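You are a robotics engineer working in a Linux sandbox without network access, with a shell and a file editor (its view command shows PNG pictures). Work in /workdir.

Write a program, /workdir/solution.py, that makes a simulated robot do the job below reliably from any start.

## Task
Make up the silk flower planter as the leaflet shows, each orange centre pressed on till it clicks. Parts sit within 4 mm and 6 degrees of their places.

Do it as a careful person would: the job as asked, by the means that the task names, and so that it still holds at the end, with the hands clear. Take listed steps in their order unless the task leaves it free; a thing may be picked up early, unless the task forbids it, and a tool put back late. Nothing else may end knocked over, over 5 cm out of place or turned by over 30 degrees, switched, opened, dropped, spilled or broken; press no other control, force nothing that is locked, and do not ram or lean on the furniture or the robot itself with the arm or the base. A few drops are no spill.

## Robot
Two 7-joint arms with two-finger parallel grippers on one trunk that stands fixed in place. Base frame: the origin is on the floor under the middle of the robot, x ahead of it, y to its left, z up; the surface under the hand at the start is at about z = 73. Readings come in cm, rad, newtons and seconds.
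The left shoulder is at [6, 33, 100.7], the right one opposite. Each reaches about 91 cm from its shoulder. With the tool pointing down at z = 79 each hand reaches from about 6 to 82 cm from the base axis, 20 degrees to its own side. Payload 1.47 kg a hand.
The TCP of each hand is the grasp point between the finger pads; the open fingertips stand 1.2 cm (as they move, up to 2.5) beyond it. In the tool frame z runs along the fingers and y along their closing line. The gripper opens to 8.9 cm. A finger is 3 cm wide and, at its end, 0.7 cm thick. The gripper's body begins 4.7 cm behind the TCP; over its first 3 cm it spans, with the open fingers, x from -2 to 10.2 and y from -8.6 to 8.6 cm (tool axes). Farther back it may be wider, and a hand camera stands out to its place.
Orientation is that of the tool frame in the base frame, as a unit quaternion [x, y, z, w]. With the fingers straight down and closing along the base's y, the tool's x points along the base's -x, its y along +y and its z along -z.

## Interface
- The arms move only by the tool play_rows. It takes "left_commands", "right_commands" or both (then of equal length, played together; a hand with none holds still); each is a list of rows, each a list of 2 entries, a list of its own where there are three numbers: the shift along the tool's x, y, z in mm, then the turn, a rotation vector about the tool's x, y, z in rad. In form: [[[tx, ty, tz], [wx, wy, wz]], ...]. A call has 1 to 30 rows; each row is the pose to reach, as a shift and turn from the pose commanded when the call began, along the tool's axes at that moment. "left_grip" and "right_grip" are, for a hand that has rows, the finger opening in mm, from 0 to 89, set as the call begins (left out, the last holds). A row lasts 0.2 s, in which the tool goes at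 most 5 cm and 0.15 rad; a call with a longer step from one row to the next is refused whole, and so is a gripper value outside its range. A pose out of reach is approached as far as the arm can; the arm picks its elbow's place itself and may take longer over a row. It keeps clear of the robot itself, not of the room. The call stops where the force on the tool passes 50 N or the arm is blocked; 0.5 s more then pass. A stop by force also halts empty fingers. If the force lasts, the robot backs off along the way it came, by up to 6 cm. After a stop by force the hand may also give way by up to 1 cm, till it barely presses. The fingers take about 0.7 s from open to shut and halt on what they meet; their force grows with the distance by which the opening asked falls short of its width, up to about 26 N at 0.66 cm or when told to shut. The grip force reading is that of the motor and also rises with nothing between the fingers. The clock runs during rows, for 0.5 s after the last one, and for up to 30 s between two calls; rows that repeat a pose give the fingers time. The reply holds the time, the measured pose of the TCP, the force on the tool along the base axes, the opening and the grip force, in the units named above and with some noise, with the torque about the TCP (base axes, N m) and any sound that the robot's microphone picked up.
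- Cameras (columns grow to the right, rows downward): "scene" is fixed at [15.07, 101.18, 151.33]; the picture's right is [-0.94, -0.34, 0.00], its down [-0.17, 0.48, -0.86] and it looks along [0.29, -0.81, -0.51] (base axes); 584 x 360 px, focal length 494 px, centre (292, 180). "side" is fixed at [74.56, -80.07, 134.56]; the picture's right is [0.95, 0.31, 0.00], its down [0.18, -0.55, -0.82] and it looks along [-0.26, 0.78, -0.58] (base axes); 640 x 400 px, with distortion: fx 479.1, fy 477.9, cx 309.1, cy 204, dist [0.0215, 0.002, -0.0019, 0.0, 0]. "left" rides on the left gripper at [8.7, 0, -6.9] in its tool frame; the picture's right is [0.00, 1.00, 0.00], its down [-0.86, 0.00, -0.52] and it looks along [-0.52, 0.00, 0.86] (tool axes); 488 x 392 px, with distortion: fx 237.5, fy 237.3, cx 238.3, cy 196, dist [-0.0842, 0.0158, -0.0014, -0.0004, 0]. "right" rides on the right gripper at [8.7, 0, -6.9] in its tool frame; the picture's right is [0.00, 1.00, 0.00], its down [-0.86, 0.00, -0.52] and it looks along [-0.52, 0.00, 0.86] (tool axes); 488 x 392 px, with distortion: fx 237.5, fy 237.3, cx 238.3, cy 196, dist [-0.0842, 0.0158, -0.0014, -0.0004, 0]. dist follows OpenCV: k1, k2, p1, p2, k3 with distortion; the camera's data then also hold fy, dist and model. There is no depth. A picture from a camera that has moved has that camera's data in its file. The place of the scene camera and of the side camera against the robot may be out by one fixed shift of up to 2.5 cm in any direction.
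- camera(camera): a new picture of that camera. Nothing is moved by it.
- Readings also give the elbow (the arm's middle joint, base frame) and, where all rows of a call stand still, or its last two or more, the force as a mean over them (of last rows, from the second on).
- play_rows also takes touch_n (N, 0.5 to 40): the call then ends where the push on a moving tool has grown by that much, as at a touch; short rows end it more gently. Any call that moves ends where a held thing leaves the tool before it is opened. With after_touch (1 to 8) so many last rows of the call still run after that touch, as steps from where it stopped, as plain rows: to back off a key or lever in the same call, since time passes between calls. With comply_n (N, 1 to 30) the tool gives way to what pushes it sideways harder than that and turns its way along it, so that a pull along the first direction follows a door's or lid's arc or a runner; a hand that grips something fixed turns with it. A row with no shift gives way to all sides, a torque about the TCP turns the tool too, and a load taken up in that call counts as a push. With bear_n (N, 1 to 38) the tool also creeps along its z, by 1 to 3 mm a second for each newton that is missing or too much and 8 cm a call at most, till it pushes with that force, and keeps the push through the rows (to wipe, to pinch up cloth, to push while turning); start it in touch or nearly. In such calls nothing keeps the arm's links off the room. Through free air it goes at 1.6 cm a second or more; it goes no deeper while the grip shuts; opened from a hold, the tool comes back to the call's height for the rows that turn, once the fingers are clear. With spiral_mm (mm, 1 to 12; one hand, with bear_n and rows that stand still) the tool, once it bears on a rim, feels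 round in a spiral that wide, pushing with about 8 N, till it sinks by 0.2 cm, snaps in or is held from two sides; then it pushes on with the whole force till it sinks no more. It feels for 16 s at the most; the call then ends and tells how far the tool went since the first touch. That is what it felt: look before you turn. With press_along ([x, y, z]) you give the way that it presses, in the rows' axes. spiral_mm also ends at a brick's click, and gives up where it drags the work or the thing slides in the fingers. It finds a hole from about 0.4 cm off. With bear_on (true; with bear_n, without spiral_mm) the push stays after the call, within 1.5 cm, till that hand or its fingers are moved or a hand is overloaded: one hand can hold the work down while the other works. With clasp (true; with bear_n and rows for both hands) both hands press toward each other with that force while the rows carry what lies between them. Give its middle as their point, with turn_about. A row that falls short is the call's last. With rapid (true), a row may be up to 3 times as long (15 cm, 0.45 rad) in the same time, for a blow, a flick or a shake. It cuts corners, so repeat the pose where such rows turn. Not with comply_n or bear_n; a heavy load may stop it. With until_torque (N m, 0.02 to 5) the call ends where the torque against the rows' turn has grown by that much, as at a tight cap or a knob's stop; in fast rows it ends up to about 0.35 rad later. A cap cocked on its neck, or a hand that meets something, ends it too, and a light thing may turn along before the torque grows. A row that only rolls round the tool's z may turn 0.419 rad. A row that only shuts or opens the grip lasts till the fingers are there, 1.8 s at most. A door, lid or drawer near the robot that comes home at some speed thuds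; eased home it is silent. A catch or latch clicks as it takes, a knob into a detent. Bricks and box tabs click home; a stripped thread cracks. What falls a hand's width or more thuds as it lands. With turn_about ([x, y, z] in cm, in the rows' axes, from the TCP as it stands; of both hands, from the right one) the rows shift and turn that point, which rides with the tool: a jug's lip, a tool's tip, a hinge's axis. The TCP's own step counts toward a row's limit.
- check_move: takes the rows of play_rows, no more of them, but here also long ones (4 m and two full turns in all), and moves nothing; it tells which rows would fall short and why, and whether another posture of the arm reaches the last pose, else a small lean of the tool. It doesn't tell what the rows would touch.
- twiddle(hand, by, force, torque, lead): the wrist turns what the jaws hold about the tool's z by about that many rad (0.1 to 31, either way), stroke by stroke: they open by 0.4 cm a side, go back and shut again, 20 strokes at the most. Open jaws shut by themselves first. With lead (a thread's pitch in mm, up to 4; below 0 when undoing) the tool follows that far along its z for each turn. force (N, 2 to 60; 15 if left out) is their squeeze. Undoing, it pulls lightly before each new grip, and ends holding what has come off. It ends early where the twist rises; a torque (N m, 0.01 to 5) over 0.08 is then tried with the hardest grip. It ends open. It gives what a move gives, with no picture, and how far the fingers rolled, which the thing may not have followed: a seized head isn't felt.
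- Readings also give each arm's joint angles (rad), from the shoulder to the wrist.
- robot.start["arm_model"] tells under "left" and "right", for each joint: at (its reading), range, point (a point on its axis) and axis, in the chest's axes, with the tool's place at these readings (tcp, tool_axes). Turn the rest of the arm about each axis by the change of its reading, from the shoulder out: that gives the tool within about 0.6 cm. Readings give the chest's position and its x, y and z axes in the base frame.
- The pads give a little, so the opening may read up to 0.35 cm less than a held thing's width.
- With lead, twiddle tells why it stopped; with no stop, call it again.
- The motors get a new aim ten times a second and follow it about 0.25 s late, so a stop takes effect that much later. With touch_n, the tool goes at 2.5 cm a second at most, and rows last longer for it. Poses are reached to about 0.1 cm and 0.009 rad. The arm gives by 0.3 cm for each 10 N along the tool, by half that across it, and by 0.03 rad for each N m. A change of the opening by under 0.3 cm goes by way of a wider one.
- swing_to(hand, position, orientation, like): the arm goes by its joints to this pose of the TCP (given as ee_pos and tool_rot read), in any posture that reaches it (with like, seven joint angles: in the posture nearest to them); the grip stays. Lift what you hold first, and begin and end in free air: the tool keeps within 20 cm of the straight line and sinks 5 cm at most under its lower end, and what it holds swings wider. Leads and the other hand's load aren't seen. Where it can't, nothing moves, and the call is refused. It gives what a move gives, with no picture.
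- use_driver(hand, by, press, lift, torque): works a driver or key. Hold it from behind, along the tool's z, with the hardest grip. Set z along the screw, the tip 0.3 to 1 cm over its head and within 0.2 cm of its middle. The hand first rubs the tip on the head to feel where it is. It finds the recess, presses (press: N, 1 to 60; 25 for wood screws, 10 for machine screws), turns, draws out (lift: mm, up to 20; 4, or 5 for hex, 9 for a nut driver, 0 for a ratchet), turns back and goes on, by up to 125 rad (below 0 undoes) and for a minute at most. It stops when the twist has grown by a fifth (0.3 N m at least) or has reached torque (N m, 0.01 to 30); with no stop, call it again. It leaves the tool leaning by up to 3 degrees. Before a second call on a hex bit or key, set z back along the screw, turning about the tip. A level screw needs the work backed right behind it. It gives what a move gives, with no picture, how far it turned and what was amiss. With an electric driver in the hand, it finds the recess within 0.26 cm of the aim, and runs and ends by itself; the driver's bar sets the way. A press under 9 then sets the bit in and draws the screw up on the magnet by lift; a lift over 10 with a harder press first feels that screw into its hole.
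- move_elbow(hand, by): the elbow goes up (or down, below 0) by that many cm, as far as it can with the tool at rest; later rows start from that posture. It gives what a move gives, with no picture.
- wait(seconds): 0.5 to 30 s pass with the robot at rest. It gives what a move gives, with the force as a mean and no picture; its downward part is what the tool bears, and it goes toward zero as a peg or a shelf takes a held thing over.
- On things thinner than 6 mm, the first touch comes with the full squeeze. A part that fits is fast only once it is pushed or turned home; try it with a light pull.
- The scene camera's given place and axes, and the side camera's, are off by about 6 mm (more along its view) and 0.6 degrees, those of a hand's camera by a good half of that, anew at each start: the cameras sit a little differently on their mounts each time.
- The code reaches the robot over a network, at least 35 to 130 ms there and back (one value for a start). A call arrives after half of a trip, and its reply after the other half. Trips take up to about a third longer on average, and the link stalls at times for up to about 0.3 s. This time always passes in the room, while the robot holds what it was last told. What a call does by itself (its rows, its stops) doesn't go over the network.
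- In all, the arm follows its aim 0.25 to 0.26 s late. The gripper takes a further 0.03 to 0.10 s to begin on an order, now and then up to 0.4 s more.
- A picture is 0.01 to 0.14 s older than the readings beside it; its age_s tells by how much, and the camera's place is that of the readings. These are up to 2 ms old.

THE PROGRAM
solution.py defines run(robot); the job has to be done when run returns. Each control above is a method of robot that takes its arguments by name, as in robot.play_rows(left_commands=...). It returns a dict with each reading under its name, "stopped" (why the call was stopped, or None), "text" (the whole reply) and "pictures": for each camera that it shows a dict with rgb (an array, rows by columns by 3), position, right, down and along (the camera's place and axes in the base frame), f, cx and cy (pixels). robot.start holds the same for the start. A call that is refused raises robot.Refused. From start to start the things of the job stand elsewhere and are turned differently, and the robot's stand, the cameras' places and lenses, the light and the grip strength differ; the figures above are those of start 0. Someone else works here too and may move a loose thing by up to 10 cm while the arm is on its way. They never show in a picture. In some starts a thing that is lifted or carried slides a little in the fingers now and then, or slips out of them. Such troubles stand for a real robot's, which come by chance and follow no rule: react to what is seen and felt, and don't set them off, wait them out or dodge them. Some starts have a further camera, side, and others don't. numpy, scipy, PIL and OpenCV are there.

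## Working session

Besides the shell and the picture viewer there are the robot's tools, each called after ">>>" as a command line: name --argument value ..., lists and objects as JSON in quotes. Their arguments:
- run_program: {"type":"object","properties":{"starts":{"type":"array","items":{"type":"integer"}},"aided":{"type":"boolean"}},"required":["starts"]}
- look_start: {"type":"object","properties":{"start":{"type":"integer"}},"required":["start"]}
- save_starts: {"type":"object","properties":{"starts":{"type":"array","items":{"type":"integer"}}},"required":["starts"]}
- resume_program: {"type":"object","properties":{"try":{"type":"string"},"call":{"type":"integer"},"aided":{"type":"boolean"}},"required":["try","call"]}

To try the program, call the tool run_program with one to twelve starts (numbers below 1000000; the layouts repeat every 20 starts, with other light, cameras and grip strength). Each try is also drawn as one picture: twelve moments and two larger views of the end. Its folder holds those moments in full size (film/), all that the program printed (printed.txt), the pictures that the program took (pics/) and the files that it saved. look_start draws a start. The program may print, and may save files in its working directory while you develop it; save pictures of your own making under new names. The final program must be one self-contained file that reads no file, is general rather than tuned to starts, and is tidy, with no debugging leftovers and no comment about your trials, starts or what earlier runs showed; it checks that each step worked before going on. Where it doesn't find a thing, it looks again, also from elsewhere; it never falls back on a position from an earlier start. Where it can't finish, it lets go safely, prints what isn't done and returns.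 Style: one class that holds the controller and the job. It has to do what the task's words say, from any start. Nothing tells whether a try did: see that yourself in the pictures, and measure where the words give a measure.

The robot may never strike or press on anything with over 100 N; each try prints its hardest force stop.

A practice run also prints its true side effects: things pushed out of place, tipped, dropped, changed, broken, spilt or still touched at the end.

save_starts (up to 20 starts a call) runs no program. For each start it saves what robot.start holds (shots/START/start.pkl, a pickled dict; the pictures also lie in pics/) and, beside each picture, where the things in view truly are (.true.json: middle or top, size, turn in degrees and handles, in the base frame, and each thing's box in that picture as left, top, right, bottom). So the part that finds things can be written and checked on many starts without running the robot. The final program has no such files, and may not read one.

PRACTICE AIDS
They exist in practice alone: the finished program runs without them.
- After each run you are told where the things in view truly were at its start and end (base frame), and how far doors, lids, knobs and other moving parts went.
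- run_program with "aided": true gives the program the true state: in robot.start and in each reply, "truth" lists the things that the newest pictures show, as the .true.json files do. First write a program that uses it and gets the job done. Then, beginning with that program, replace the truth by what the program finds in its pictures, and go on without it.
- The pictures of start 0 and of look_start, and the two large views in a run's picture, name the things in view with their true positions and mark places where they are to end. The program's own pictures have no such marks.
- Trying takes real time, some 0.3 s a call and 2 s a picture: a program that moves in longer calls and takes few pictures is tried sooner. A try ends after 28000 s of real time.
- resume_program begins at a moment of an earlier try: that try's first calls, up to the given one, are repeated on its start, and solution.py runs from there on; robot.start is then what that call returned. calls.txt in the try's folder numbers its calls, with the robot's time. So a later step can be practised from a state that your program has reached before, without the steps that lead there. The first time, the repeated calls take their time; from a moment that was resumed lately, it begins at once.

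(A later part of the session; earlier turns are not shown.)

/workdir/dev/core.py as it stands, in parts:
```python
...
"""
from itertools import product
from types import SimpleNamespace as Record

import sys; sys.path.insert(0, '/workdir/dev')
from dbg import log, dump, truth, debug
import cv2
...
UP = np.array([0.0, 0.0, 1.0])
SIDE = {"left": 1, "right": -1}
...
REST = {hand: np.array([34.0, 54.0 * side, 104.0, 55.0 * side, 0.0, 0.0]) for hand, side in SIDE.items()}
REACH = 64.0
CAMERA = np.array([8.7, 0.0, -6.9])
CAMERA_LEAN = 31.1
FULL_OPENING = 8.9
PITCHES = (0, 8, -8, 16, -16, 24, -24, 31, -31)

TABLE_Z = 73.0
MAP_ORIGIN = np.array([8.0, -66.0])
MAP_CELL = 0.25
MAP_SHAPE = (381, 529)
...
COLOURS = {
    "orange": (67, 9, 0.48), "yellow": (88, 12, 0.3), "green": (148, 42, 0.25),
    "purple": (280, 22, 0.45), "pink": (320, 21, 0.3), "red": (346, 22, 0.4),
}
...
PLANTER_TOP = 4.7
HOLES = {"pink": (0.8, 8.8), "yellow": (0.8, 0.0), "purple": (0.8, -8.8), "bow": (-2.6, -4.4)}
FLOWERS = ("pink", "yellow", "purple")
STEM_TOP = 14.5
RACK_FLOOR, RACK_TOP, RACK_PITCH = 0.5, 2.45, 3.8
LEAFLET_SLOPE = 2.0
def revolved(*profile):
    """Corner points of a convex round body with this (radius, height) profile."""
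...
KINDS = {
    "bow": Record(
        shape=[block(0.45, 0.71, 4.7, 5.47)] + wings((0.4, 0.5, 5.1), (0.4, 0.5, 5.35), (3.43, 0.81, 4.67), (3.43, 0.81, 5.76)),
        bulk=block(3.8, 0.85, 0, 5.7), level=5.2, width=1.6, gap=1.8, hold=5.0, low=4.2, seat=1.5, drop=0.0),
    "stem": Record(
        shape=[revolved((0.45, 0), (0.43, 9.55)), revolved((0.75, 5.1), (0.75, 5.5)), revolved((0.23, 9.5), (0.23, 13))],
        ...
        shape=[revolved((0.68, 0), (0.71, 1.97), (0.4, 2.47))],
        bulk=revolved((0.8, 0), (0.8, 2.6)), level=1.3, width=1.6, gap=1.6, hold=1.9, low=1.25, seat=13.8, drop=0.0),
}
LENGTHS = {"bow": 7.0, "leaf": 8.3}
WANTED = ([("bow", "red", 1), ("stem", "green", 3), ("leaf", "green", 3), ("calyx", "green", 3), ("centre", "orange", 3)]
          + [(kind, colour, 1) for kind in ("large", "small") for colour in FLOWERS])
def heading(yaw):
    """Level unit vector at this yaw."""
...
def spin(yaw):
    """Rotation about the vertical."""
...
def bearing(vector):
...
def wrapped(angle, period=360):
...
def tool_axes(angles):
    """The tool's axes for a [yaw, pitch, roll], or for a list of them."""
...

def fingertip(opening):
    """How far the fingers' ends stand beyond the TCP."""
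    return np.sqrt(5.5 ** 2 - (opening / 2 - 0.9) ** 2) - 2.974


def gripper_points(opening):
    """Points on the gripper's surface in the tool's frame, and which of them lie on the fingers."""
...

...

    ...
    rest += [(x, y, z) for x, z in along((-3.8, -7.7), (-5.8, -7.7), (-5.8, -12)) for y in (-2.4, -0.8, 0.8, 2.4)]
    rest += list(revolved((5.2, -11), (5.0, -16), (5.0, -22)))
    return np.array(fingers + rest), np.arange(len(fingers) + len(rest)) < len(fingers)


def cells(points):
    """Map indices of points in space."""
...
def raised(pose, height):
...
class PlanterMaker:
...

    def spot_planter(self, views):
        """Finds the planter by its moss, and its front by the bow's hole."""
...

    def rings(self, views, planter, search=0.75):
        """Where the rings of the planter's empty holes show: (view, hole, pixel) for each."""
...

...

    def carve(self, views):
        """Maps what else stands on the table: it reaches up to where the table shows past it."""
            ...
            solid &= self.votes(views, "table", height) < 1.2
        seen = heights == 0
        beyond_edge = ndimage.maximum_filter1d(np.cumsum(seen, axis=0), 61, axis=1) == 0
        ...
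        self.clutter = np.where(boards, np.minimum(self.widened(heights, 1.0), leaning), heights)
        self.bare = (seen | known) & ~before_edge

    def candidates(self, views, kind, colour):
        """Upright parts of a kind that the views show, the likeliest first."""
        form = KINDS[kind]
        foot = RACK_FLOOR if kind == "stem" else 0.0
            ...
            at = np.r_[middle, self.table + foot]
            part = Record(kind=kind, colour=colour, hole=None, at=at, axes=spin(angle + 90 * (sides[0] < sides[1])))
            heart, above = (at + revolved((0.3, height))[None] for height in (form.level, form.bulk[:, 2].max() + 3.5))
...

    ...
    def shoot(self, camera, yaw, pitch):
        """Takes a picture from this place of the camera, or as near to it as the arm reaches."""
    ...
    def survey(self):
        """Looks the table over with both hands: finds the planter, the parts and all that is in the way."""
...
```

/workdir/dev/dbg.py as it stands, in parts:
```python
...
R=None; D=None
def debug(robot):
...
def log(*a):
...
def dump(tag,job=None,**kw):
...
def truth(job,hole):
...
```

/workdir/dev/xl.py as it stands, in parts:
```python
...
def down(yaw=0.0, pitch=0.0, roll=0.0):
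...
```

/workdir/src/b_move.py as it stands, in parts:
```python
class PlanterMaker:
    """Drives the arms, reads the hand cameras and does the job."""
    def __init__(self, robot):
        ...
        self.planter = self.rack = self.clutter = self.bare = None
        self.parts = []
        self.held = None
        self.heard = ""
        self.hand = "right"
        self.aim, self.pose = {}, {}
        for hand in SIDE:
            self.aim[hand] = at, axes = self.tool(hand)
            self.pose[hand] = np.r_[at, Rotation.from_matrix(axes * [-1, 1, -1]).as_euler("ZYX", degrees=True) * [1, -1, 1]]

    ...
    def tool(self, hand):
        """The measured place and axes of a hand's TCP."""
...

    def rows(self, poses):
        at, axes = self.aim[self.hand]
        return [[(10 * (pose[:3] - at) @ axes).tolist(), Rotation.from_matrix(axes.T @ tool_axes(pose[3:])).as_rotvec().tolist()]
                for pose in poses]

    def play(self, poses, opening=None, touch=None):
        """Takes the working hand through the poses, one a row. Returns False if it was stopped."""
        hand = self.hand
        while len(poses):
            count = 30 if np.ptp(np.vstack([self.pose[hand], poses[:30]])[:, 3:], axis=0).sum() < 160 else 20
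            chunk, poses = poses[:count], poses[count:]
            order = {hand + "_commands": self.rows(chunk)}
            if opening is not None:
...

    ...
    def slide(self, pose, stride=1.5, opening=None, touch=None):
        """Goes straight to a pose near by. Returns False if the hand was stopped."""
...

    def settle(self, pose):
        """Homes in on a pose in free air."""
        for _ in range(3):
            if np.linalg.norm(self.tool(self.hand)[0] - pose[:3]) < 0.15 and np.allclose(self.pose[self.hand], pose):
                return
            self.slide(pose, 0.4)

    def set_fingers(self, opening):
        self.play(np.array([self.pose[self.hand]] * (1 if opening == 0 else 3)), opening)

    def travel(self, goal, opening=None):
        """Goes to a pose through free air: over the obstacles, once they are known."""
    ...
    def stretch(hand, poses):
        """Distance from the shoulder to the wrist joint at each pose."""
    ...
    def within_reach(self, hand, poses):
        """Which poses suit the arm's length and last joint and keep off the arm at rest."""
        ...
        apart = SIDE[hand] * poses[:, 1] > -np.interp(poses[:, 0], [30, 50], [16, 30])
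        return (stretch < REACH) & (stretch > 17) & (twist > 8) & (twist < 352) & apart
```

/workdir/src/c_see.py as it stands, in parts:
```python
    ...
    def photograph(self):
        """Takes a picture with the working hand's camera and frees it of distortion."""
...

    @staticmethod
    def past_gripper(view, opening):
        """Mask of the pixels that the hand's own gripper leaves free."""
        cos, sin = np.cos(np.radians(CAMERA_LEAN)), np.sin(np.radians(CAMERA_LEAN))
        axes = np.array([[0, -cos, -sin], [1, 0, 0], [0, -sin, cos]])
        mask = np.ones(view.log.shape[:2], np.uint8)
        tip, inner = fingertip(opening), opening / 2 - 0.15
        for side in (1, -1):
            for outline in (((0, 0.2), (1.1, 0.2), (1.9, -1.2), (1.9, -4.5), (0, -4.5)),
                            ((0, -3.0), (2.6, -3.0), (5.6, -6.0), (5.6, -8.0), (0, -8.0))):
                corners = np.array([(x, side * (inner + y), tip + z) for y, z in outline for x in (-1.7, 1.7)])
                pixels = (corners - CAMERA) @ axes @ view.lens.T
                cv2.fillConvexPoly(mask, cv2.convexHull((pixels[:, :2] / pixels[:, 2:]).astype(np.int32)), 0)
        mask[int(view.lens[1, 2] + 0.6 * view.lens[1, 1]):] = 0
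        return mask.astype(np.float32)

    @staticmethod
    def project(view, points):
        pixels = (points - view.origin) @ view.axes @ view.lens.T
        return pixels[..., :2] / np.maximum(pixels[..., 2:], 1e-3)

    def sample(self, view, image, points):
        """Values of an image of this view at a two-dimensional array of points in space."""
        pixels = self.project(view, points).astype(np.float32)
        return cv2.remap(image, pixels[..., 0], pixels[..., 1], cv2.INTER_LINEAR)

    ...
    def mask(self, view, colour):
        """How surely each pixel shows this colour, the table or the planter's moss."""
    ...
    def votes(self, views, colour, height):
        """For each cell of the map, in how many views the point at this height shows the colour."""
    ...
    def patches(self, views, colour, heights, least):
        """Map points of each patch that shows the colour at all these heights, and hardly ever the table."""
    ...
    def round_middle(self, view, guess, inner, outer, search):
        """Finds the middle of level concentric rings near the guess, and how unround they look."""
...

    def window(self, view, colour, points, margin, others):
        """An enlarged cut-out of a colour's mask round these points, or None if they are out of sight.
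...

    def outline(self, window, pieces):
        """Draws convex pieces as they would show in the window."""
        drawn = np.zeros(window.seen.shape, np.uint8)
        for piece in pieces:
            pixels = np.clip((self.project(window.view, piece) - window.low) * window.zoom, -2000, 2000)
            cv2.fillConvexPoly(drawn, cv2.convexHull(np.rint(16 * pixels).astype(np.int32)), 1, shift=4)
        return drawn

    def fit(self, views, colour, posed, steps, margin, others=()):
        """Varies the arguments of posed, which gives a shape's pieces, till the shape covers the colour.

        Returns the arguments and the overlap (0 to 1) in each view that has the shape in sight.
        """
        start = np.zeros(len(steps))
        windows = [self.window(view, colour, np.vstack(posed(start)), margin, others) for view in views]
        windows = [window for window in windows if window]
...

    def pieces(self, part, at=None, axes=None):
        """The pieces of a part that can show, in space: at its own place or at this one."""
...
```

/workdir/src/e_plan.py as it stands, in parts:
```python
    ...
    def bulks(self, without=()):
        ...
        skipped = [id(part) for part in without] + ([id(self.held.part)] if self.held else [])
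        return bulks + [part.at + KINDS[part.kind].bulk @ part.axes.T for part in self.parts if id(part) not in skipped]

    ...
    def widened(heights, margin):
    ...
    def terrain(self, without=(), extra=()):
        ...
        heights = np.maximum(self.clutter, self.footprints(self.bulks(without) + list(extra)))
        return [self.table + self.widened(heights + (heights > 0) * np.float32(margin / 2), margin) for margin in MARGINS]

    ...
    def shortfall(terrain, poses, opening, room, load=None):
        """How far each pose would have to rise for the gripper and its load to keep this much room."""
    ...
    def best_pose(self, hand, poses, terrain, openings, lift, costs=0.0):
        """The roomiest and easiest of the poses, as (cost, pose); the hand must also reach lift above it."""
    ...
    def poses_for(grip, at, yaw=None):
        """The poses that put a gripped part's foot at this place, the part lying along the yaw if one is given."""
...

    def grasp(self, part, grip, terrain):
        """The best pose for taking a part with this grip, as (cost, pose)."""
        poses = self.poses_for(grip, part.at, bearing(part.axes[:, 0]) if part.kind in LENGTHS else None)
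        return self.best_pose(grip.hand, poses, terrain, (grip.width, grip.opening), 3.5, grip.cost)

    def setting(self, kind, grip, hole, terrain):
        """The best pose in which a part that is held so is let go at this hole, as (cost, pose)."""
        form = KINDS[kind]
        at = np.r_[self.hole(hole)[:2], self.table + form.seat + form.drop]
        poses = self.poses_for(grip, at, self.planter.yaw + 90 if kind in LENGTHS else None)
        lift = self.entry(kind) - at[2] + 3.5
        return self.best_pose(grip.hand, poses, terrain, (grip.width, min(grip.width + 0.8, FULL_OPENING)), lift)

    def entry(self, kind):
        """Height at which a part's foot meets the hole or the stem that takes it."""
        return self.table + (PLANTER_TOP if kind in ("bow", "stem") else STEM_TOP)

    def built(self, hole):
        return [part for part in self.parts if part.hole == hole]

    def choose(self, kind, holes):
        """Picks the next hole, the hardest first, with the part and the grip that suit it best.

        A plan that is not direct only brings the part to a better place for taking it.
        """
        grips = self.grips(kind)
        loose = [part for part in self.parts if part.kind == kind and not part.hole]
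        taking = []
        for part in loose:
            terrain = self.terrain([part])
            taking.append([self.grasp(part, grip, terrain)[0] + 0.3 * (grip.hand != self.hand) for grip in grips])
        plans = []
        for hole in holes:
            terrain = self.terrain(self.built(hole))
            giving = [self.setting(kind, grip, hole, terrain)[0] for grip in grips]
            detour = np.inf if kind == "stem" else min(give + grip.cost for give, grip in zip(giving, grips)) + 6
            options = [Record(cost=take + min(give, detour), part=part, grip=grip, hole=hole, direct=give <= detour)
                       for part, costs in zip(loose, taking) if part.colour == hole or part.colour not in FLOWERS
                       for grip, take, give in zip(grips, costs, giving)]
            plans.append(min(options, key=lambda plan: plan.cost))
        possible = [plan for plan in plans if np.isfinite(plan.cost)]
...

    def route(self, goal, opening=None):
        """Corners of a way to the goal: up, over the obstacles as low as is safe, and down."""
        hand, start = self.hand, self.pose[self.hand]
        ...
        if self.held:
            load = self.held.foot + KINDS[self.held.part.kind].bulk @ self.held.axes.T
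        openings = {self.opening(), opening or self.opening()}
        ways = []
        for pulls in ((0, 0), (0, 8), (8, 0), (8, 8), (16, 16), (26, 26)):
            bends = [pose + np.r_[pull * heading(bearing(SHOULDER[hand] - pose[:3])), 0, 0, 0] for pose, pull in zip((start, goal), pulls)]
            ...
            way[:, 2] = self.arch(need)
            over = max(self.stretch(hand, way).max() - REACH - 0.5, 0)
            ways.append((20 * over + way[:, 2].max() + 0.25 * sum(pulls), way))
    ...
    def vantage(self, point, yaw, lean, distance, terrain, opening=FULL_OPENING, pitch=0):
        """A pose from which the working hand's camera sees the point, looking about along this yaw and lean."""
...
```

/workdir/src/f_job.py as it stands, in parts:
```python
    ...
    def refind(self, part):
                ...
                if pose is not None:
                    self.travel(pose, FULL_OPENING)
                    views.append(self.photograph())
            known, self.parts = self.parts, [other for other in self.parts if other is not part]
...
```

```bash
cd /workdir && python - <<'E'
def sub(f,a,b):
    s=open(f).read(); assert s.count(a)==1,(f,a,s.count(a)); open(f,'w').write(s.replace(a,b))
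def between(f,a,b,new):
    s=open(f).read(); i=s.index(a); k=s.index(b,i) if b else len(s); open(f,'w').write(s[:i]+new+s[k:])
A='src/a_head.py'
sub(A,'from itertools import product\n','from collections import Counter\nfrom itertools import product\n')
sub(A,'REACH = 64.0\n','NEAREST, REACH = 21.0, 64.0\n')
sub(A,'FULL_OPENING = 8.9\n','FULL_OPENING = 8.9\nGRIP_SHIFT = 0.09  # the shut fingers meet this far along the tool\'s y\n')
sub(A,'width=1.6, gap=1.6, hold=1.9, low=1.25,','width=1.6, gap=1.6, hold=2.0, low=1.38,')
sub(A,'LENGTHS = {"bow": 7.0, "leaf": 8.3}\n','''BOW_STICK = revolved((0.43, 0), (0.43, 4.7))
LENGTHS = {"bow": 7.0, "leaf": 8.3}
PICKS = ("bow", "stem")
# The top of a hub: its height, and the radii between which the edge of its bore shows.
HUBS = {"leaf": (1.28, 0.3, 0.64), "calyx": (0.94, 0.1, 0.6), "large": (0.72, 0.1, 0.6), "small": (0.75, 0.1, 0.6)}
# The edge of a wing that a finger can push on: its height and its distance from the long axis.
WING_EDGES = {"bow": (5.7, 0.77), "leaf": (1.05, 1.15)}
''')
sub(A,'''def fingertip(opening):''','''def tool_angles(axes):
    """The [yaw, pitch, roll] for the tool's axes, or for a list of them."""
    return Rotation.from_matrix(axes * [-1, 1, -1]).as_euler("ZYX", degrees=True) * [1, -1, 1]


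def upright_pitch(axis):
    """The hand's pitch at which this axis, given in the tool's frame, points up."""
    return np.degrees(np.arctan2(-axis[..., 0], -axis[..., 2]))


def pitch_limits(height):
    """How far the hand can pitch either way with its pads at this height over the table."""
    return (max(-54 - np.degrees(np.arcsin(min((height - 0.6) / 11.5, 1))), -70),
            min(33 + np.degrees(np.arcsin(min((height - 0.6) / 14.1, 1))), 55))


def unit(vectors):
    return vectors / np.maximum(np.linalg.norm(vectors, axis=-1, keepdims=True), 1e-9)


def fingertip(opening):''')
sub(A,'revolved((5.2, -11), (5.0, -16), (5.0, -22))','revolved((5.2, -11), (5.0, -16), (5.0, -21), (6.0, -26))')
sub(A,'''        self.parts = []
        self.held = None
''','''        self.parts = []
        self.stains = {}
        self.shunned = {hand: [] for hand in SIDE}
        self.held = None
''')
sub(A,'''np.r_[at, Rotation.from_matrix(axes * [-1, 1, -1]).as_euler("ZYX", degrees=True) * [1, -1, 1]]''','np.r_[at, tool_angles(axes)]')

B='src/b_move.py'
between(B,'    def rows(self, poses):','    def play(','''    def rows(self, poses):
        """The poses as shifts and turns from the pose that is commanded now."""
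        at, axes = self.aim[self.hand]
        return [[(10 * (pose[:3] - at) @ axes).tolist(), Rotation.from_matrix(axes.T @ tool_axes(pose[3:])).as_rotvec().tolist()]
                for pose in poses]

    def feasible(self, poses):
        """Asks the robot whether the working arm can follow these poses."""
        poses = poses[::-1][::len(poses) // 25 + 1][::-1]
        return self.hand + " hand would fall short" not in self.robot.check_move(**{self.hand + "_commands": self.rows(poses)})

''')
between(B,'    def settle(self, pose):','    def set_fingers','''    def settle(self, pose):
        """Homes in on a pose in free air."""
        for _ in range(4):
            error = (self.tool(self.hand)[0] - pose[:3]) * [1, 1, 0.4]
            if np.linalg.norm(error) < 0.08 and np.allclose(self.pose[self.hand], pose):
                return
            self.slide(pose, 0.4)

''')
between(B,'    def travel(self','    @staticmethod\n    def stretch','''    def try_travel(self, goal, opening=None, then=()):
        """Goes to a pose through free air, over the obstacles once they are known.

        Returns False, and shuns the pose from now on, if the arm cannot get there and on to the further poses.
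        """
        corners = [goal] if self.clutter is None else self.route(goal, opening)
        poses = self.steps(corners, 3.0 if self.held else 4.0) if corners else None
        if poses is None or not self.feasible(np.vstack([poses, *then])):
            log('  NO WAY', goal.round(1), poses is None)  #D
            self.shunned[self.hand].append(goal)
            return False
        poses = sabotage(self, poses)  #D
        if not self.play(poses, opening):
            self.set_fingers(None)
            self.check_hold()
            self.shunned[self.hand].append(goal)
            raise RuntimeError(f"the {self.hand} arm was stopped on its way")
        self.check_hold()
        return True

    def travel(self, goal, opening=None, then=()):
        if not self.try_travel(goal, opening, then):
            raise RuntimeError(f"the {self.hand} arm has no way to {goal[:3].round()}")

    def park(self):
        """Takes the working hand to its place of rest, by way of a high one in front if need be."""
        rest = REST[self.hand]
        if not self.try_travel(rest, FULL_OPENING):
            self.travel(np.r_[48, 0.6 * rest[1], rest[2], self.pose[self.hand][3], 0, 0], FULL_OPENING)
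            self.travel(rest)

    def use(self, hand):
        """Makes this the working hand, with the other at rest out of its way."""
        if hand != self.hand:
            self.park()
            self.hand = hand

''')
between(B,'''        return (stretch < REACH)''',None,'''        able = (stretch < REACH) & (stretch > NEAREST) & (twist > 8) & (twist < 352) & apart
        for pose in self.shunned[hand]:
            able &= np.linalg.norm((poses - pose) * [1, 1, 0, 0.15, 0.15, 0.15], axis=1) > 2.5
        return able

''')

C='src/c_see.py'
between(C,'    def window(self','    def outline','''    def window(self, view, colour, points, margin, part):
        """An enlarged cut-out of a colour's mask round these points of a part, or None if they are out of sight.

        What other parts cover there counts as unknown, if they are nearer or of the same colour.
        """
        pixels = self.project(view, points)
        if self.sample(view, view.open, points[None]).mean() < 0.35:
            return None
        distance = np.linalg.norm(points.mean(0) - view.origin)
        scale = view.lens[0, 0] / distance
        zoom = max(1.0, 22 / scale)
        low = pixels.min(0) - 1.3 * margin * scale
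        size = np.minimum((np.ptp(pixels, axis=0) + 2.6 * margin * scale) * zoom, 900).astype(int)
        shift = np.c_[zoom * np.eye(2), -zoom * low]
        seen, free = (cv2.warpAffine(image, shift, tuple(size)) for image in (self.mask(view, colour), view.open))
        window = Record(view=view, low=low, zoom=zoom, seen=seen, area=(scale * zoom) ** 2)
        nearer = [piece for other in self.others(part) for piece in self.pieces(other)
                  if np.linalg.norm(piece.mean(0) - view.origin) < distance - 1]
        alike = cv2.dilate(self.outline(window, self.lookalikes(part)), np.ones((7, 7), np.uint8))
        known = (1 - seen * alike) * (1 - self.outline(window, nearer))
        window.seen, window.free = seen * known, free * known
        window.gain = cv2.GaussianBlur(2 * window.seen - window.free, (0, 0), 2.0)
        return window

''')
sub(C,'''        for piece in pieces:
            pixels = np.clip(''','''        for piece in pieces:
            if (piece[0] - window.view.origin) @ window.view.axes[:, 2] < 3:
                continue
            pixels = np.clip(''')
sub(C,'def fit(self, views, colour, posed, steps, margin, others=()):','def fit(self, part, views, colour, posed, steps, margin):')
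sub(C,"which gives a shape's pieces, till the shape covers the colour.","which gives a part's pieces, till they cover the colour.")
sub(C,'that has the shape in sight','that has the part in sight')
sub(C,'np.vstack(posed(start)), margin, others)','np.vstack(posed(start)), margin, part)')
between(C,'    def pieces(self',None,'''    def pieces(self, part, at=None, axes=None, whole=False):
        """The pieces of a part that show in its colour, or all that show: at its own place or at this one."""
        at, axes = (part.at, part.axes) if at is None else (at, axes)
        racked = part.kind == "stem" and self.standing(part) and part.at[2] > self.table + RACK_FLOOR / 2
        floor = self.table + (PLANTER_TOP if part.hole else RACK_TOP if racked else 0)
        shape = KINDS[part.kind].shape + [BOW_STICK] * (whole and part.kind == "bow")
        return [np.maximum(at + piece @ axes.T, [-np.inf, -np.inf, floor]) for piece in shape]

    def standing(self, part):
        """Whether a part stands upright on the table or in the rack."""
        return part.axes[2, 2] > 0.9999 and part.at[2] < self.table + RACK_FLOOR + 0.1

    def others(self, part):
        """The other parts whose places are known."""
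        return [other for other in self.parts if other is not part and not other.lost]

    def lookalikes(self, part):
        """The pieces of the other parts that share a colour with this one."""
        colours = {part.colour, "green"} if part.kind == "bow" else {part.colour}
        return [piece for other in self.others(part) for piece in self.pieces(other, whole=True)
                if other.colour in colours or other.kind == "bow" and "green" in colours]

    def measure(self, part, views, margin=0.8, turn=0):
        """Fits a part's place, and its yaw if it has one, to the views. Returns the fitted copy."""
        long = part.kind in LENGTHS

        def pose(values):
            return part.at + [values[0], values[1], 0], spin(turn + 10 * values[2] if long else 0) @ part.axes

        best, overlaps = self.fit(part, views, part.colour, lambda values: self.pieces(part, *pose(values)),
                                  [margin / 3] * 2 + [0.5] * long, margin)
        at, axes = pose(best)
        return Record(**{**vars(part), "at": at, "axes": axes, "overlap": np.percentile(overlaps, 65)})

    def shows(self, part, view):
        """Whether a picture has the part's colour where the part should be, as far as that is in sight."""
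        points = np.vstack([0.6 * piece + 0.4 * piece.mean(0) for piece in self.pieces(part)])[None]
        return self.sample(view, self.mask(view, part.colour), points).sum() >= 0.3 * self.sample(view, view.open, points).sum()

''')

D='src/d_survey.py'
between(D,'    def spot_planter','    def rings','''    def mossy(self, views):
        """Where the views show a patch of moss of the planter's size: each as its place and a yaw across it."""
        for points in sorted(self.patches(views, "moss", [PLANTER_TOP], max(0.5, len(views) / 6)), key=len, reverse=True):
            middle, sides, angle = cv2.minAreaRect(points.astype(np.float32))
            if abs(max(sides) - 23.5) < 3 and abs(min(sides) - 7) < 2:
                yield np.r_[middle, self.table], angle if sides[0] < sides[1] else angle + 90

    def spot_planter(self, views):
        """Finds the planter by its moss, and its front by a closer look at the bow's hole."""
        for at, across in self.mossy(views):
            near = [self.shoot(at + [-12, 0, 27], 0, 0)]
            at, across = next(self.mossy(near), (at, across))
            ways = [Record(at=at, yaw=wrapped(across + turn)) for turn in (0, 180)]
            counts = [len(self.rings(near + views, way)) for way in ways]
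            if max(counts) > 2 and max(counts) > 1.5 * min(counts):
                return ways[np.argmax(counts)]
        return None

''')
between(D,'    def carve(self','        seen = heights == 0','''    def skyline(self, views):
        """Height map of what may stand on the table: it reaches up to where the table shows past it."""
        heights = np.zeros(MAP_SHAPE, np.float32)
        solid = np.ones(MAP_SHAPE, bool)
        for height in np.r_[0:3:0.5, 3:29:1.0]:
            heights[solid] = height
            solid &= self.votes(views, "table", height) < 1.2
        return heights

    def carve(self, views):
        """Maps what else stands on the table, and where it has the colour of one of the parts."""
        heights = self.skyline(views)
''')
sub(D,'''        self.bare = (seen | known) & ~before_edge
''','''        self.bare = (seen | known) & ~before_edge
        for colour in COLOURS:
            showing = np.any([self.votes(views, colour, height) > 2.5 for height in (0.5, 1.5, 3.0)], axis=0)
            self.stains[colour] = self.widened((showing & (self.clutter > 0)).astype(np.uint8), 0.75) > 0
''')
sub(D,'''hole=None, at=at, axes=spin(angle + 90 * (sides[0] < sides[1])))''','''at=at, axes=spin(angle + 90 * (sides[0] < sides[1])),
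                          hole=None, lost=False, moves=0)''')
sub(D,'''        self.travel(pose, FULL_OPENING)
        return self.photograph()''','''        self.try_travel(pose, FULL_OPENING)
        return self.photograph()''')

P='src/e_plan.py'
sub(P,'''        return bulks + [part.at + KINDS[part.kind].bulk @ part.axes.T for part in self.parts if id(part) not in skipped]''',
'''        return bulks + [part.at + KINDS[part.kind].bulk @ part.axes.T for part in self.others(None) if id(part) not in skipped]''')
sub(P,'''self.widened(heights + (heights > 0) * np.float32(margin / 2), margin)''','''self.widened(heights + (heights > 0) * np.float32(margin / 2 - 0.1), margin)''')
between(P,'    @staticmethod\n    def grips','    @staticmethod\n    def poses_for','''    @staticmethod
    def grips(kind):
        """The ways to hold an upright part: by either hand at many pitches, a long part also by its ends.

        Each tells where the foot lies in the tool's frame, and the part's yaw against the hand's.
        """
        form = KINDS[kind]
        flat = form.hold - form.low < 1.0
        holds = [(form.width, form.width + form.gap, 0)]
        if kind in LENGTHS:
            holds.append((LENGTHS[kind], min(LENGTHS[kind] + 1.4, FULL_OPENING), 90))
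        grips = []
        for (width, opening, turn), pitch, hand in product(holds, PITCHES, SIDE):
            between_wings = kind == "leaf" and not turn
            if between_wings and abs(pitch) > 16:
                continue
            aside = np.clip(pitch / 25, -0.8, 0.8) * (flat and not between_wings)
            cos, sin = np.cos(np.radians(pitch)), np.sin(np.radians(pitch))
            depth = (form.hold - form.low - (1.5 - abs(aside)) * abs(sin)) / cos
            foot = np.array([aside + form.hold * sin, GRIP_SHIFT, fingertip(width) - depth + form.hold * cos])
            cost = abs(pitch) / (4 if between_wings else 8 if flat else 14) + turn / 30
            grips.append(Record(hand=hand, pitch=pitch, turn=turn, width=width, opening=opening, foot=foot, cost=cost))
        return grips

''')
between(P,'    def grasp(self','    def setting','''    def grasp(self, part, grip, terrain):
        """The best pose for taking a part with this grip, as (cost, pose)."""
        if self.standing(part):
            poses = self.poses_for(grip, part.at, bearing(part.axes[:, 0]) if part.kind in LENGTHS else None)
            costs = grip.cost
        else:
            poses, costs = self.fallen_grasps(part, grip)
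        return self.best_pose(grip.hand, poses, terrain, (grip.width, grip.opening), 3.5, costs)

    def fallen_grasps(self, part, grip):
        """Poses that pinch a fallen part square to its axis, and costs that favour those which can stand it up."""
        form = KINDS[part.kind]
        axis = part.axes[:, 2]
        axes = tool_axes(list(product(range(0, 360, 10), (-57, -50, -42, -33, -22, -11, 0, 11, 22, 29, 35), [0])))
        if part.kind in LENGTHS:
            line = part.axes[:, 0 if grip.turn else 1]
            closing = np.outer(np.sign(axes[:, :, 1] @ line), line)
        else:
            closing = unit(axes[:, :, 1] - np.outer(axes[:, :, 1] @ axis, axis))
        near = np.sum(closing * axes[:, :, 1], axis=1) > 0.85
        if not near.any():
            return np.zeros((0, 6)), 0.0
        closing, fingers = closing[near], axes[near, :, 2]
        fingers = unit(fingers - closing * np.sum(fingers * closing, axis=1, keepdims=True))
        axes = np.stack([np.cross(closing, fingers), closing, fingers], axis=-1)
        angles = tool_angles(axes)
        cos, sin = np.cos(np.radians(angles[:, 1])), abs(np.sin(np.radians(angles[:, 1])))
        pitch = upright_pitch(axis @ axes)
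        tilt_left = abs(pitch - np.clip(pitch, *pitch_limits(form.level)))
        heart = part.at + form.level * axis
        clear = heart[2] - np.vstack(self.pieces(part, whole=True))[:, 2].min() - 0.12
        poses, costs = [], []
        for height in min(clear, 1.6) * np.array([1, 0.7, 0.4]):
            aside = np.clip(angles[:, 1] / 25, -1, 1) * (1.5 - np.minimum(height / (sin + cos), 1.0))
            depth = np.minimum((height - (1.5 - abs(aside)) * sin) / cos, 1.0)
            pad = np.c_[aside, np.full_like(aside, GRIP_SHIFT), fingertip(grip.width) - depth]
            poses.append(np.c_[heart - np.einsum("nij,nj->ni", axes, pad), angles])
            costs.append(tilt_left / 7 + 2 * (tilt_left > 0) + sin + abs(angles[:, 2]) / 6 + 8 * np.maximum(0.6 - depth, 0))
        return np.vstack(poses), np.concatenate(costs) + 3 * (part.kind == "leaf" and grip.turn > 0)

    def easiest_grip(self, part, terrain):
        """The grip by which a part is best taken where it is, as (cost, grip)."""
        grips = [grip for grip in self.grips(part.kind) if self.standing(part) or not grip.pitch]
        return min(((self.grasp(part, grip, terrain)[0] + 0.3 * (grip.hand != self.hand), grip) for grip in grips),
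                   key=lambda way: way[0])

''')
sub(P,'''        lift = self.entry(kind) - at[2] + 3.5
''','''        lift = self.hover(kind) - at[2]
''')
sub(P,'''        return self.table + (PLANTER_TOP if kind in ("bow", "stem") else STEM_TOP)
''','''        return self.table + (PLANTER_TOP if kind in PICKS else STEM_TOP)

    def hover(self, kind):
        """Height of a part's foot while the camera looks past it at its hole or stem."""
        return self.entry(kind) + (3.5 if kind in PICKS else 2.5)
''')
between(P,'    def choose(self','    def route(self','''    def loose(self, kind=None):
        return [part for part in self.others(None) if not part.hole and kind in (None, part.kind)]

    def flowers(self):
        """The room that the finished flowers take."""
        return [np.r_[self.hole(name)[:2], self.table] + revolved((3.0, 0), (3.0, 16.3)) for name in FLOWERS]

    def surroundings(self, part):
        """The terrain for taking a part: without the part itself and the stem that it may hang on."""
        return self.terrain([part] + [other for other in self.parts if other.hole and other.kind == "stem"
                                      and np.linalg.norm((other.at - part.at)[:2]) < 0.6])

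    def plan_rescue(self, kind, holes):
        """A plan to take up a fallen part of this kind, if there is one. A plan without holes only moves a part."""
        for part in self.loose(kind):
            if not self.standing(part):
                cost, grip = self.easiest_grip(part, self.surroundings(part))
                return Record(part=part, grip=grip, holes=holes * (kind in PICKS)) if np.isfinite(cost) else self.plan_room(part)
        return None

    def plan_room(self, part):
        """A plan to take away the nearest neighbour of a part that the fingers cannot get at."""
        for other in sorted(self.loose(), key=lambda other: np.linalg.norm(other.at - part.at)):
            if other is not part and np.linalg.norm(other.at - part.at) < 12 and other.moves < 4:
                cost, grip = self.easiest_grip(other, self.surroundings(other))
                if np.isfinite(cost):
                    return Record(part=other, grip=grip, holes=[])
        raise RuntimeError(f"the fingers cannot get at the {part.colour} {part.kind}")

    def plan_clearing(self):
        """A plan to bring forward a part that the flowers would shut in, if there is one."""
        stems = [part for part in self.parts if part.kind == "stem"]
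        for part in self.loose():
            if part.kind not in PICKS and part.moves < 3 and self.standing(part):
                later = self.terrain([part] + stems, self.flowers())
                if all(self.grasp(part, grip, later)[0] > grip.cost + 3.5 for grip in self.grips(part.kind)):
                    cost, grip = self.easiest_grip(part, self.terrain([part]))
                    if cost < self.easiest_grip(part, later)[0] - 1:
                        return Record(part=part, grip=grip, holes=[])
        return None

    def plan_next(self, kind, holes):
        """A plan for the hardest of the holes, with the part and the grip that suit it best.

        Where that is easier, the plan only brings the part to a better place for taking it.
        """
        grips = self.grips(kind)
        loose = self.loose(kind)
        taking = []
        for part in loose:
            terrain = self.terrain([part])
            taking.append([self.grasp(part, grip, terrain)[0] + 0.3 * (grip.hand != self.hand) for grip in grips])
        plans = []
        for hole in holes:
            terrain = self.terrain(self.built(hole))
            giving = [self.setting(kind, grip, hole, terrain)[0] for grip in grips]
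            detour = min(give + grip.cost for give, grip in zip(giving, grips)) + (20 if kind == "stem" else 6)
            options = [Record(cost=take + min(give, detour), part=part, grip=grip, holes=[hole] * int(give <= detour))
                       for part, costs in zip(loose, taking) if part.colour == hole or part.colour not in FLOWERS
                       for grip, take, give in zip(grips, costs, giving)]
            plans.append(min(options, key=lambda plan: plan.cost))
        possible = [plan for plan in plans if np.isfinite(plan.cost)]
        return max(possible, key=lambda plan: (len(plan.holes), plan.cost)) if possible else self.plan_room(plans[0].part)

''')
sub(P,'''"""Corners of a way to the goal: up, over the obstacles as low as is safe, and down."""''','''"""Corners of a way to the goal, if there is one: up, over the obstacles as low as is safe, and down."""''')
sub(P,'''            load = self.held.foot + KINDS[self.held.part.kind].bulk @ self.held.axes.T
''','''            bulk = KINDS[self.held.part.kind].bulk
            load = self.held.foot + np.vstack([bulk, bulk * [0.4, 0.4, 1]]) @ self.held.axes.T
''')
sub(P,'(8, 8), (16, 16), (26, 26)):','(8, 8), (16, 16), (26, 26), (-8, -8), (-16, -16)):')
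between(P,'''            over = max(self.stretch''','''        bent =''','''            stretch = self.stretch(hand, way)
            over = max(stretch.max() - REACH - 0.5, NEAREST - 2 - stretch.min(), 0)
            ways.append((20 * over + way[:, 2].max() + 0.25 * np.abs(pulls).sum(), way))
        way = min(ways, key=lambda entry: entry[0])[1]
        if self.stretch(hand, way).max() > REACH + 0.8:
            return None
''')
E
cat > src/f_find.py <<'E'
    # ---------------------------------------------------------------- lost parts

    def look(self, point, yaw, lean, distance, terrain, opening=FULL_OPENING, pitch=0):
        """A list with one picture of the point, or an empty one if the arm gets to no place for it."""
        for _ in range(3):
            pose = self.vantage(point, yaw, lean, distance, terrain, opening or self.opening(), pitch)
            if pose is not None and self.try_travel(pose, opening):
                return [self.photograph()]
        return []

    def use_nearer(self, point):
        """Changes hands if the point lies well on the other's side."""
        self.use("left" if point[1] > 10 else "right" if point[1] < -10 else self.hand)

    def blobs(self, part, views):
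        """Clouds of points at which the views show the part's colour and nothing known accounts for it."""
        for view in views:
            known = self.outline(Record(view=view, low=0, zoom=1, seen=view.open), self.lookalikes(part))
            view.masks["stray"] = self.mask(view, part.colour) * (1 - cv2.dilate(known, np.ones((7, 7), np.uint8)))
        heights = np.arange(0.4, 17, 0.5)
        score = np.stack([self.votes(views, "stray", height) - self.votes(views, "table", height) for height in heights], -1)
        score[self.stains[part.colour] | (self.clutter > 8)] = 0
        labels, _ = ndimage.label(score > 1.5, np.ones((3, 3, 3)))
        blobs = []
        for label, box in enumerate(ndimage.find_objects(labels), 1):
            values = score[box] * (labels[box] == label)
            index = np.argwhere(values > 0.7 * values.max()) + [side.start for side in box]
            if len(index) > 7:
                points = np.c_[index[:, :2] * MAP_CELL + MAP_ORIGIN, self.table + heights[index[:, 2]]]
                blobs.append((values.max() ** 2 * min(len(index), 60), points))
        return [points for _, points in sorted(blobs, key=lambda blob: -blob[0])]

    def resting_ways(self, part, blob):
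        """Copies of the part where the blob is, in all the ways that it could have come to rest there."""
        form = KINDS[part.kind]
        middle = blob.mean(0)
        along = bearing(np.linalg.eigh(np.cov(blob.T))[1][:, 2])
        yaws = [along] if part.kind in LENGTHS else [along + 90] if part.kind == "stem" else range(0, 180, 45)
        tilts = (70, -70) if part.kind in ("leaf", "calyx", "large", "small") else (90, -90)
        turns = [(along, 0), (along, 180)] + list(product(yaws, tilts))
        heart = np.mean([piece.mean(0) for piece in form.shape], axis=0) if part.kind != "stem" else 6 * UP
        over_planter = np.all(abs((middle - self.planter.at) @ spin(self.planter.yaw)) < [4.5, 12.8, 20])
        ways = []
        for yaw, tilt in turns:
            axes = Rotation.from_euler("ZX", [yaw, tilt], degrees=True).as_matrix()
            lowest = (np.vstack(form.shape + [np.zeros((1, 3))]) @ axes.T)[:, 2].min()
            at = middle - axes @ heart
            levels = [self.table + PLANTER_TOP * over_planter - lowest]
            if abs(at[2] - levels[0]) > 1.0:
                levels.append(max(at[2], self.table - lowest))
            for level in levels:
                ways.append(Record(**{**vars(part), "at": np.r_[at[:2], level], "axes": axes, "hole": None}))
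        for hole in HOLES:
            if np.linalg.norm((middle - self.hole(hole))[:2]) < 1.5:
                at = np.r_[self.hole(hole)[:2], self.table + form.seat]
                ways.append(Record(**{**vars(part), "at": at, "axes": spin(along), "hole": hole}))
        return ways

    def fit_freely(self, part, way, views, tilting):
        """Fits a way of resting to the views: its place and yaw, or its height and tilt as well."""
        form = KINDS[part.kind]
        heart = way.at + form.level * way.axes[:, 2]
        body = np.vstack(form.shape + [np.zeros((1, 3))])

        def pose(values):
            x, y, yaw, z, *tilt = np.r_[values, np.zeros(3)][:6]
            axes = Rotation.from_rotvec(0.35 * np.r_[tilt, 0]).as_matrix() @ spin(20 * yaw) @ way.axes
            at = heart + [x, y, z] - form.level * axes[:, 2]
            return at + UP * max(self.table - (at + body @ axes.T)[:, 2].min(), 0), axes

        best, overlaps = self.fit(part, views, "whole", lambda values: self.pieces(way, *pose(values), whole=True),
                                  [0.5] * (6 if tilting else 3), 2.0)
        at, axes = pose(best)
        return Record(**{**vars(way), "at": at, "axes": axes, "overlap": overlaps.mean()})

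    def recognise(self, part, blob, views):
        """Works out from close views how the part lies where the blob is. Returns a copy of it lying so."""
        blob = min(self.blobs(part, views) + [blob + 3 * UP], key=lambda near: np.linalg.norm(near.mean(0) - blob.mean(0)))
        for view in views:
            view.masks["whole"] = np.maximum(self.mask(view, part.colour), self.mask(view, "green") * (part.kind == "bow"))
        ways = sorted((self.fit_freely(part, way, views, False) for way in self.resting_ways(part, blob)),
                      key=lambda way: -way.overlap)
        tilted = max((self.fit_freely(part, way, views, True) for way in ways[:3]), key=lambda way: way.overlap)
        tilted = self.fit_freely(part, tilted, views, True)
        tilted.hole = None
        level = max((way for way in ways if abs(way.axes[2, 2]) > 0.99), key=lambda way: way.overlap)
        log('  WAYS', [(round(float(np.degrees(np.arccos(np.clip(w.axes[2, 2], -1, 1))))), round(float(w.at[2] - self.table), 1), w.hole, round(float(w.overlap), 2)) for w in ways[:4] + [level, tilted]])  #D
        return level if level.overlap > tilted.overlap - 0.04 else tilted

    def locate(self, part):
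        """Looks for a lost part in ever wider circles, and notes where and how it lies."""
        views, tried, best = [], [], Record(overlap=0)
        for reach, yaws in ((0, (20, 90, 170)), (14, (0, 90, 180, 270)), (30, range(30, 360, 60))):
            terrain = self.terrain()
            for yaw in yaws:
                point = np.clip(part.at + reach * heading(yaw), [32, -48, self.table + 2], [78, 48, self.table + 2])
                self.use_nearer(point)
                views += self.look(point, yaw * SIDE[self.hand], 24, 30, terrain)
            for blob in self.blobs(part, views)[:3]:
                spot = blob.mean(0)
                if best.overlap > 0.66 or any(np.linalg.norm(spot - other) < 1.5 for other in tried):
                    continue
                tried.append(spot)
                self.use_nearer(spot)
                extra = [spot + revolved((2.0, 0), (2.0, 1.5 if part.kind not in PICKS else 6))]
                close = [view for yaw in (10, 100, 190) for view in
                         self.look(spot, yaw * SIDE[self.hand], 38, 22 if part.kind in PICKS else 17, self.terrain())]
                log('  BLOB', part.kind, spot.round(1), len(blob), len(close))  #D
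                dump('examine', job=self, part=part, blob=blob, n=len(close))  #D
                if len(close) > 1:
                    found = self.recognise(part, blob, close)
                    best = max(best, found, key=lambda way: way.overlap)
                    self.clutter = np.minimum(self.clutter, self.skyline(close))
            if best.overlap > 0.5:
                suits = best.hole in self.open_holes(part.kind) and part.colour in (best.hole, "green", "red")
                part.at, part.axes, part.hole, part.lost = best.at, best.axes, best.hole if suits else None, False
                log('  FOUND', part.kind, part.at.round(1), 'tilt', round(np.degrees(np.arccos(np.clip(part.axes[2, 2], -1, 1)))), part.hole, round(best.overlap, 2), 'TRUE', nearest(self, part))  #D
                return
        raise RuntimeError(f"the {part.colour} {part.kind} is lost")

E
sed -i '/extra = \[spot + revolved/d' src/f_find.py
git rm -q --cached src/f_job.py 2>/dev/null; rm src/f_job.py
cat > src/g_hand.py <<'E'
    # ---------------------------------------------------------------- handling

    def foot(self):
        """Where the held part's foot is."""
        at, axes = self.tool(self.hand)
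        return at + axes @ self.held.foot

    def lose(self, part, reason):
        part.lost, part.hole = True, None
        raise RuntimeError(f"the {part.colour} {part.kind} {reason}")

    def check_hold(self):
        """Makes sure that what the hand took is still in its fingers."""
        if self.held and self.opening() < 0.5 * self.held.width:
            part = self.held.part
            part.at, self.held = self.foot(), None
            self.lose(part, "slipped out of the fingers")

    def check_slide(self):
        """Makes sure that the held part has not turned in the fingers."""
        self.check_hold()
        if abs(self.opening() - self.held.width) > 0.13:
            raise RuntimeError(f"the {self.held.part.kind} has shifted in the fingers")

    def inspect(self, part, grip, yaw):
        """Looks at a standing part from near by and notes just where it is."""
        form = KINDS[part.kind]
        tall = part.kind == "stem"
        views = self.look(part.at + form.level * UP, yaw + 45 * SIDE[self.hand] * tall, 24, 17 + 4 * tall,
                          self.terrain(), max(grip.opening, 5.0), grip.pitch)
        if views:
            seen = self.measure(part, views)
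            log('  inspect', part.kind, (seen.at - part.at).round(2), round(wrapped(bearing(seen.axes[:, 0]) - bearing(part.axes[:, 0])), 1), round(seen.overlap, 2))  #D
            if seen.overlap < (0.4 if part.moves > 3 or tall else 0.6):
                part.moves += 1
                self.lose(part, "is not where it was")
            part.at, part.axes = seen.at, seen.axes

    def pick(self, part, grip):
        """Takes a part up."""
        self.use(grip.hand)
        terrain = self.surroundings(part)
        if self.standing(part):
            self.inspect(part, grip, self.grasp(part, grip, terrain)[1][3])
        cost, pose = self.grasp(part, grip, terrain)
        if not np.isfinite(cost):
            raise RuntimeError(f"there is no room for the fingers at the {part.kind}")
        log('  grasp', pose.round(1), round(cost, 1))  #D
        top = np.vstack(self.pieces(part, whole=True))[:, 2].max()
        above = raised(pose, max(top + 1.0 - pose[2] + fingertip(grip.width), 1.5))
        self.travel(above, grip.opening, [pose])
        self.settle(above)
        there = self.slide(pose, 0.35, touch=4)
        if there:
            self.settle(pose)
            self.set_fingers(0)
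        if not there or abs(self.opening() - grip.width) > 0.42:
            log('  BAD GRASP', there, self.opening())  #D
            if not there or self.opening() > 0.2:
                self.shunned[self.hand].append(pose)
            self.set_fingers(grip.opening)
            self.slide(above)
            self.lose(part, "could not be gripped")
        at, axes = self.tool(self.hand)
        foot = (part.at - at) @ axes * [1, 0, 1] + [0, GRIP_SHIFT, 0]
        axes = tool_axes(pose[3:]).T @ part.axes
        self.held = Record(part=part, hand=self.hand, foot=foot, axes=axes, pitch=upright_pitch(axes[:, 2]), turn=grip.turn,
                           width=self.opening(), opening=grip.opening, sure=self.standing(part))
        self.slide(raised(pose, 3.0), 0.8)
        self.check_hold()

    def let_go(self, hole=None, wider=0.8):
        """Opens the fingers and lifts them clear of the part."""
        held = self.held
        part, form = held.part, KINDS[held.part.kind]
        at, axes = self.tool(self.hand)
        top = max((at + (held.foot + form.bulk @ held.axes.T) @ axes.T)[:, 2].max(), self.entry(part.kind) if hole else 0)
        part.at = np.r_[self.foot()[:2], self.table + (form.seat if hole else 0)]
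        part.axes, part.hole = spin(self.pose[self.hand][3] + held.turn), hole
        self.held = None
        self.set_fingers(min(held.width + wider, FULL_OPENING))
        self.slide(raised(self.pose[self.hand], max(top + 1.2 + fingertip(held.width) - at[2], 2.0)), 1.0)

    def release_pitch(self):
        """The pitch at which to put the held part down: upright if the hand can lean so far.

        Else a tall part is laid on its side, and a flat one is tipped far enough to fall on to its foot.
        """
        pitch, kind = self.held.pitch, self.held.part.kind
        low, high = pitch_limits(KINDS[kind].level + 0.7)
        if low <= pitch <= high:
            return pitch
        if kind in ("bow", "stem", "centre"):
            return np.clip(pitch - 90 * np.sign(pitch), *pitch_limits(1.0))
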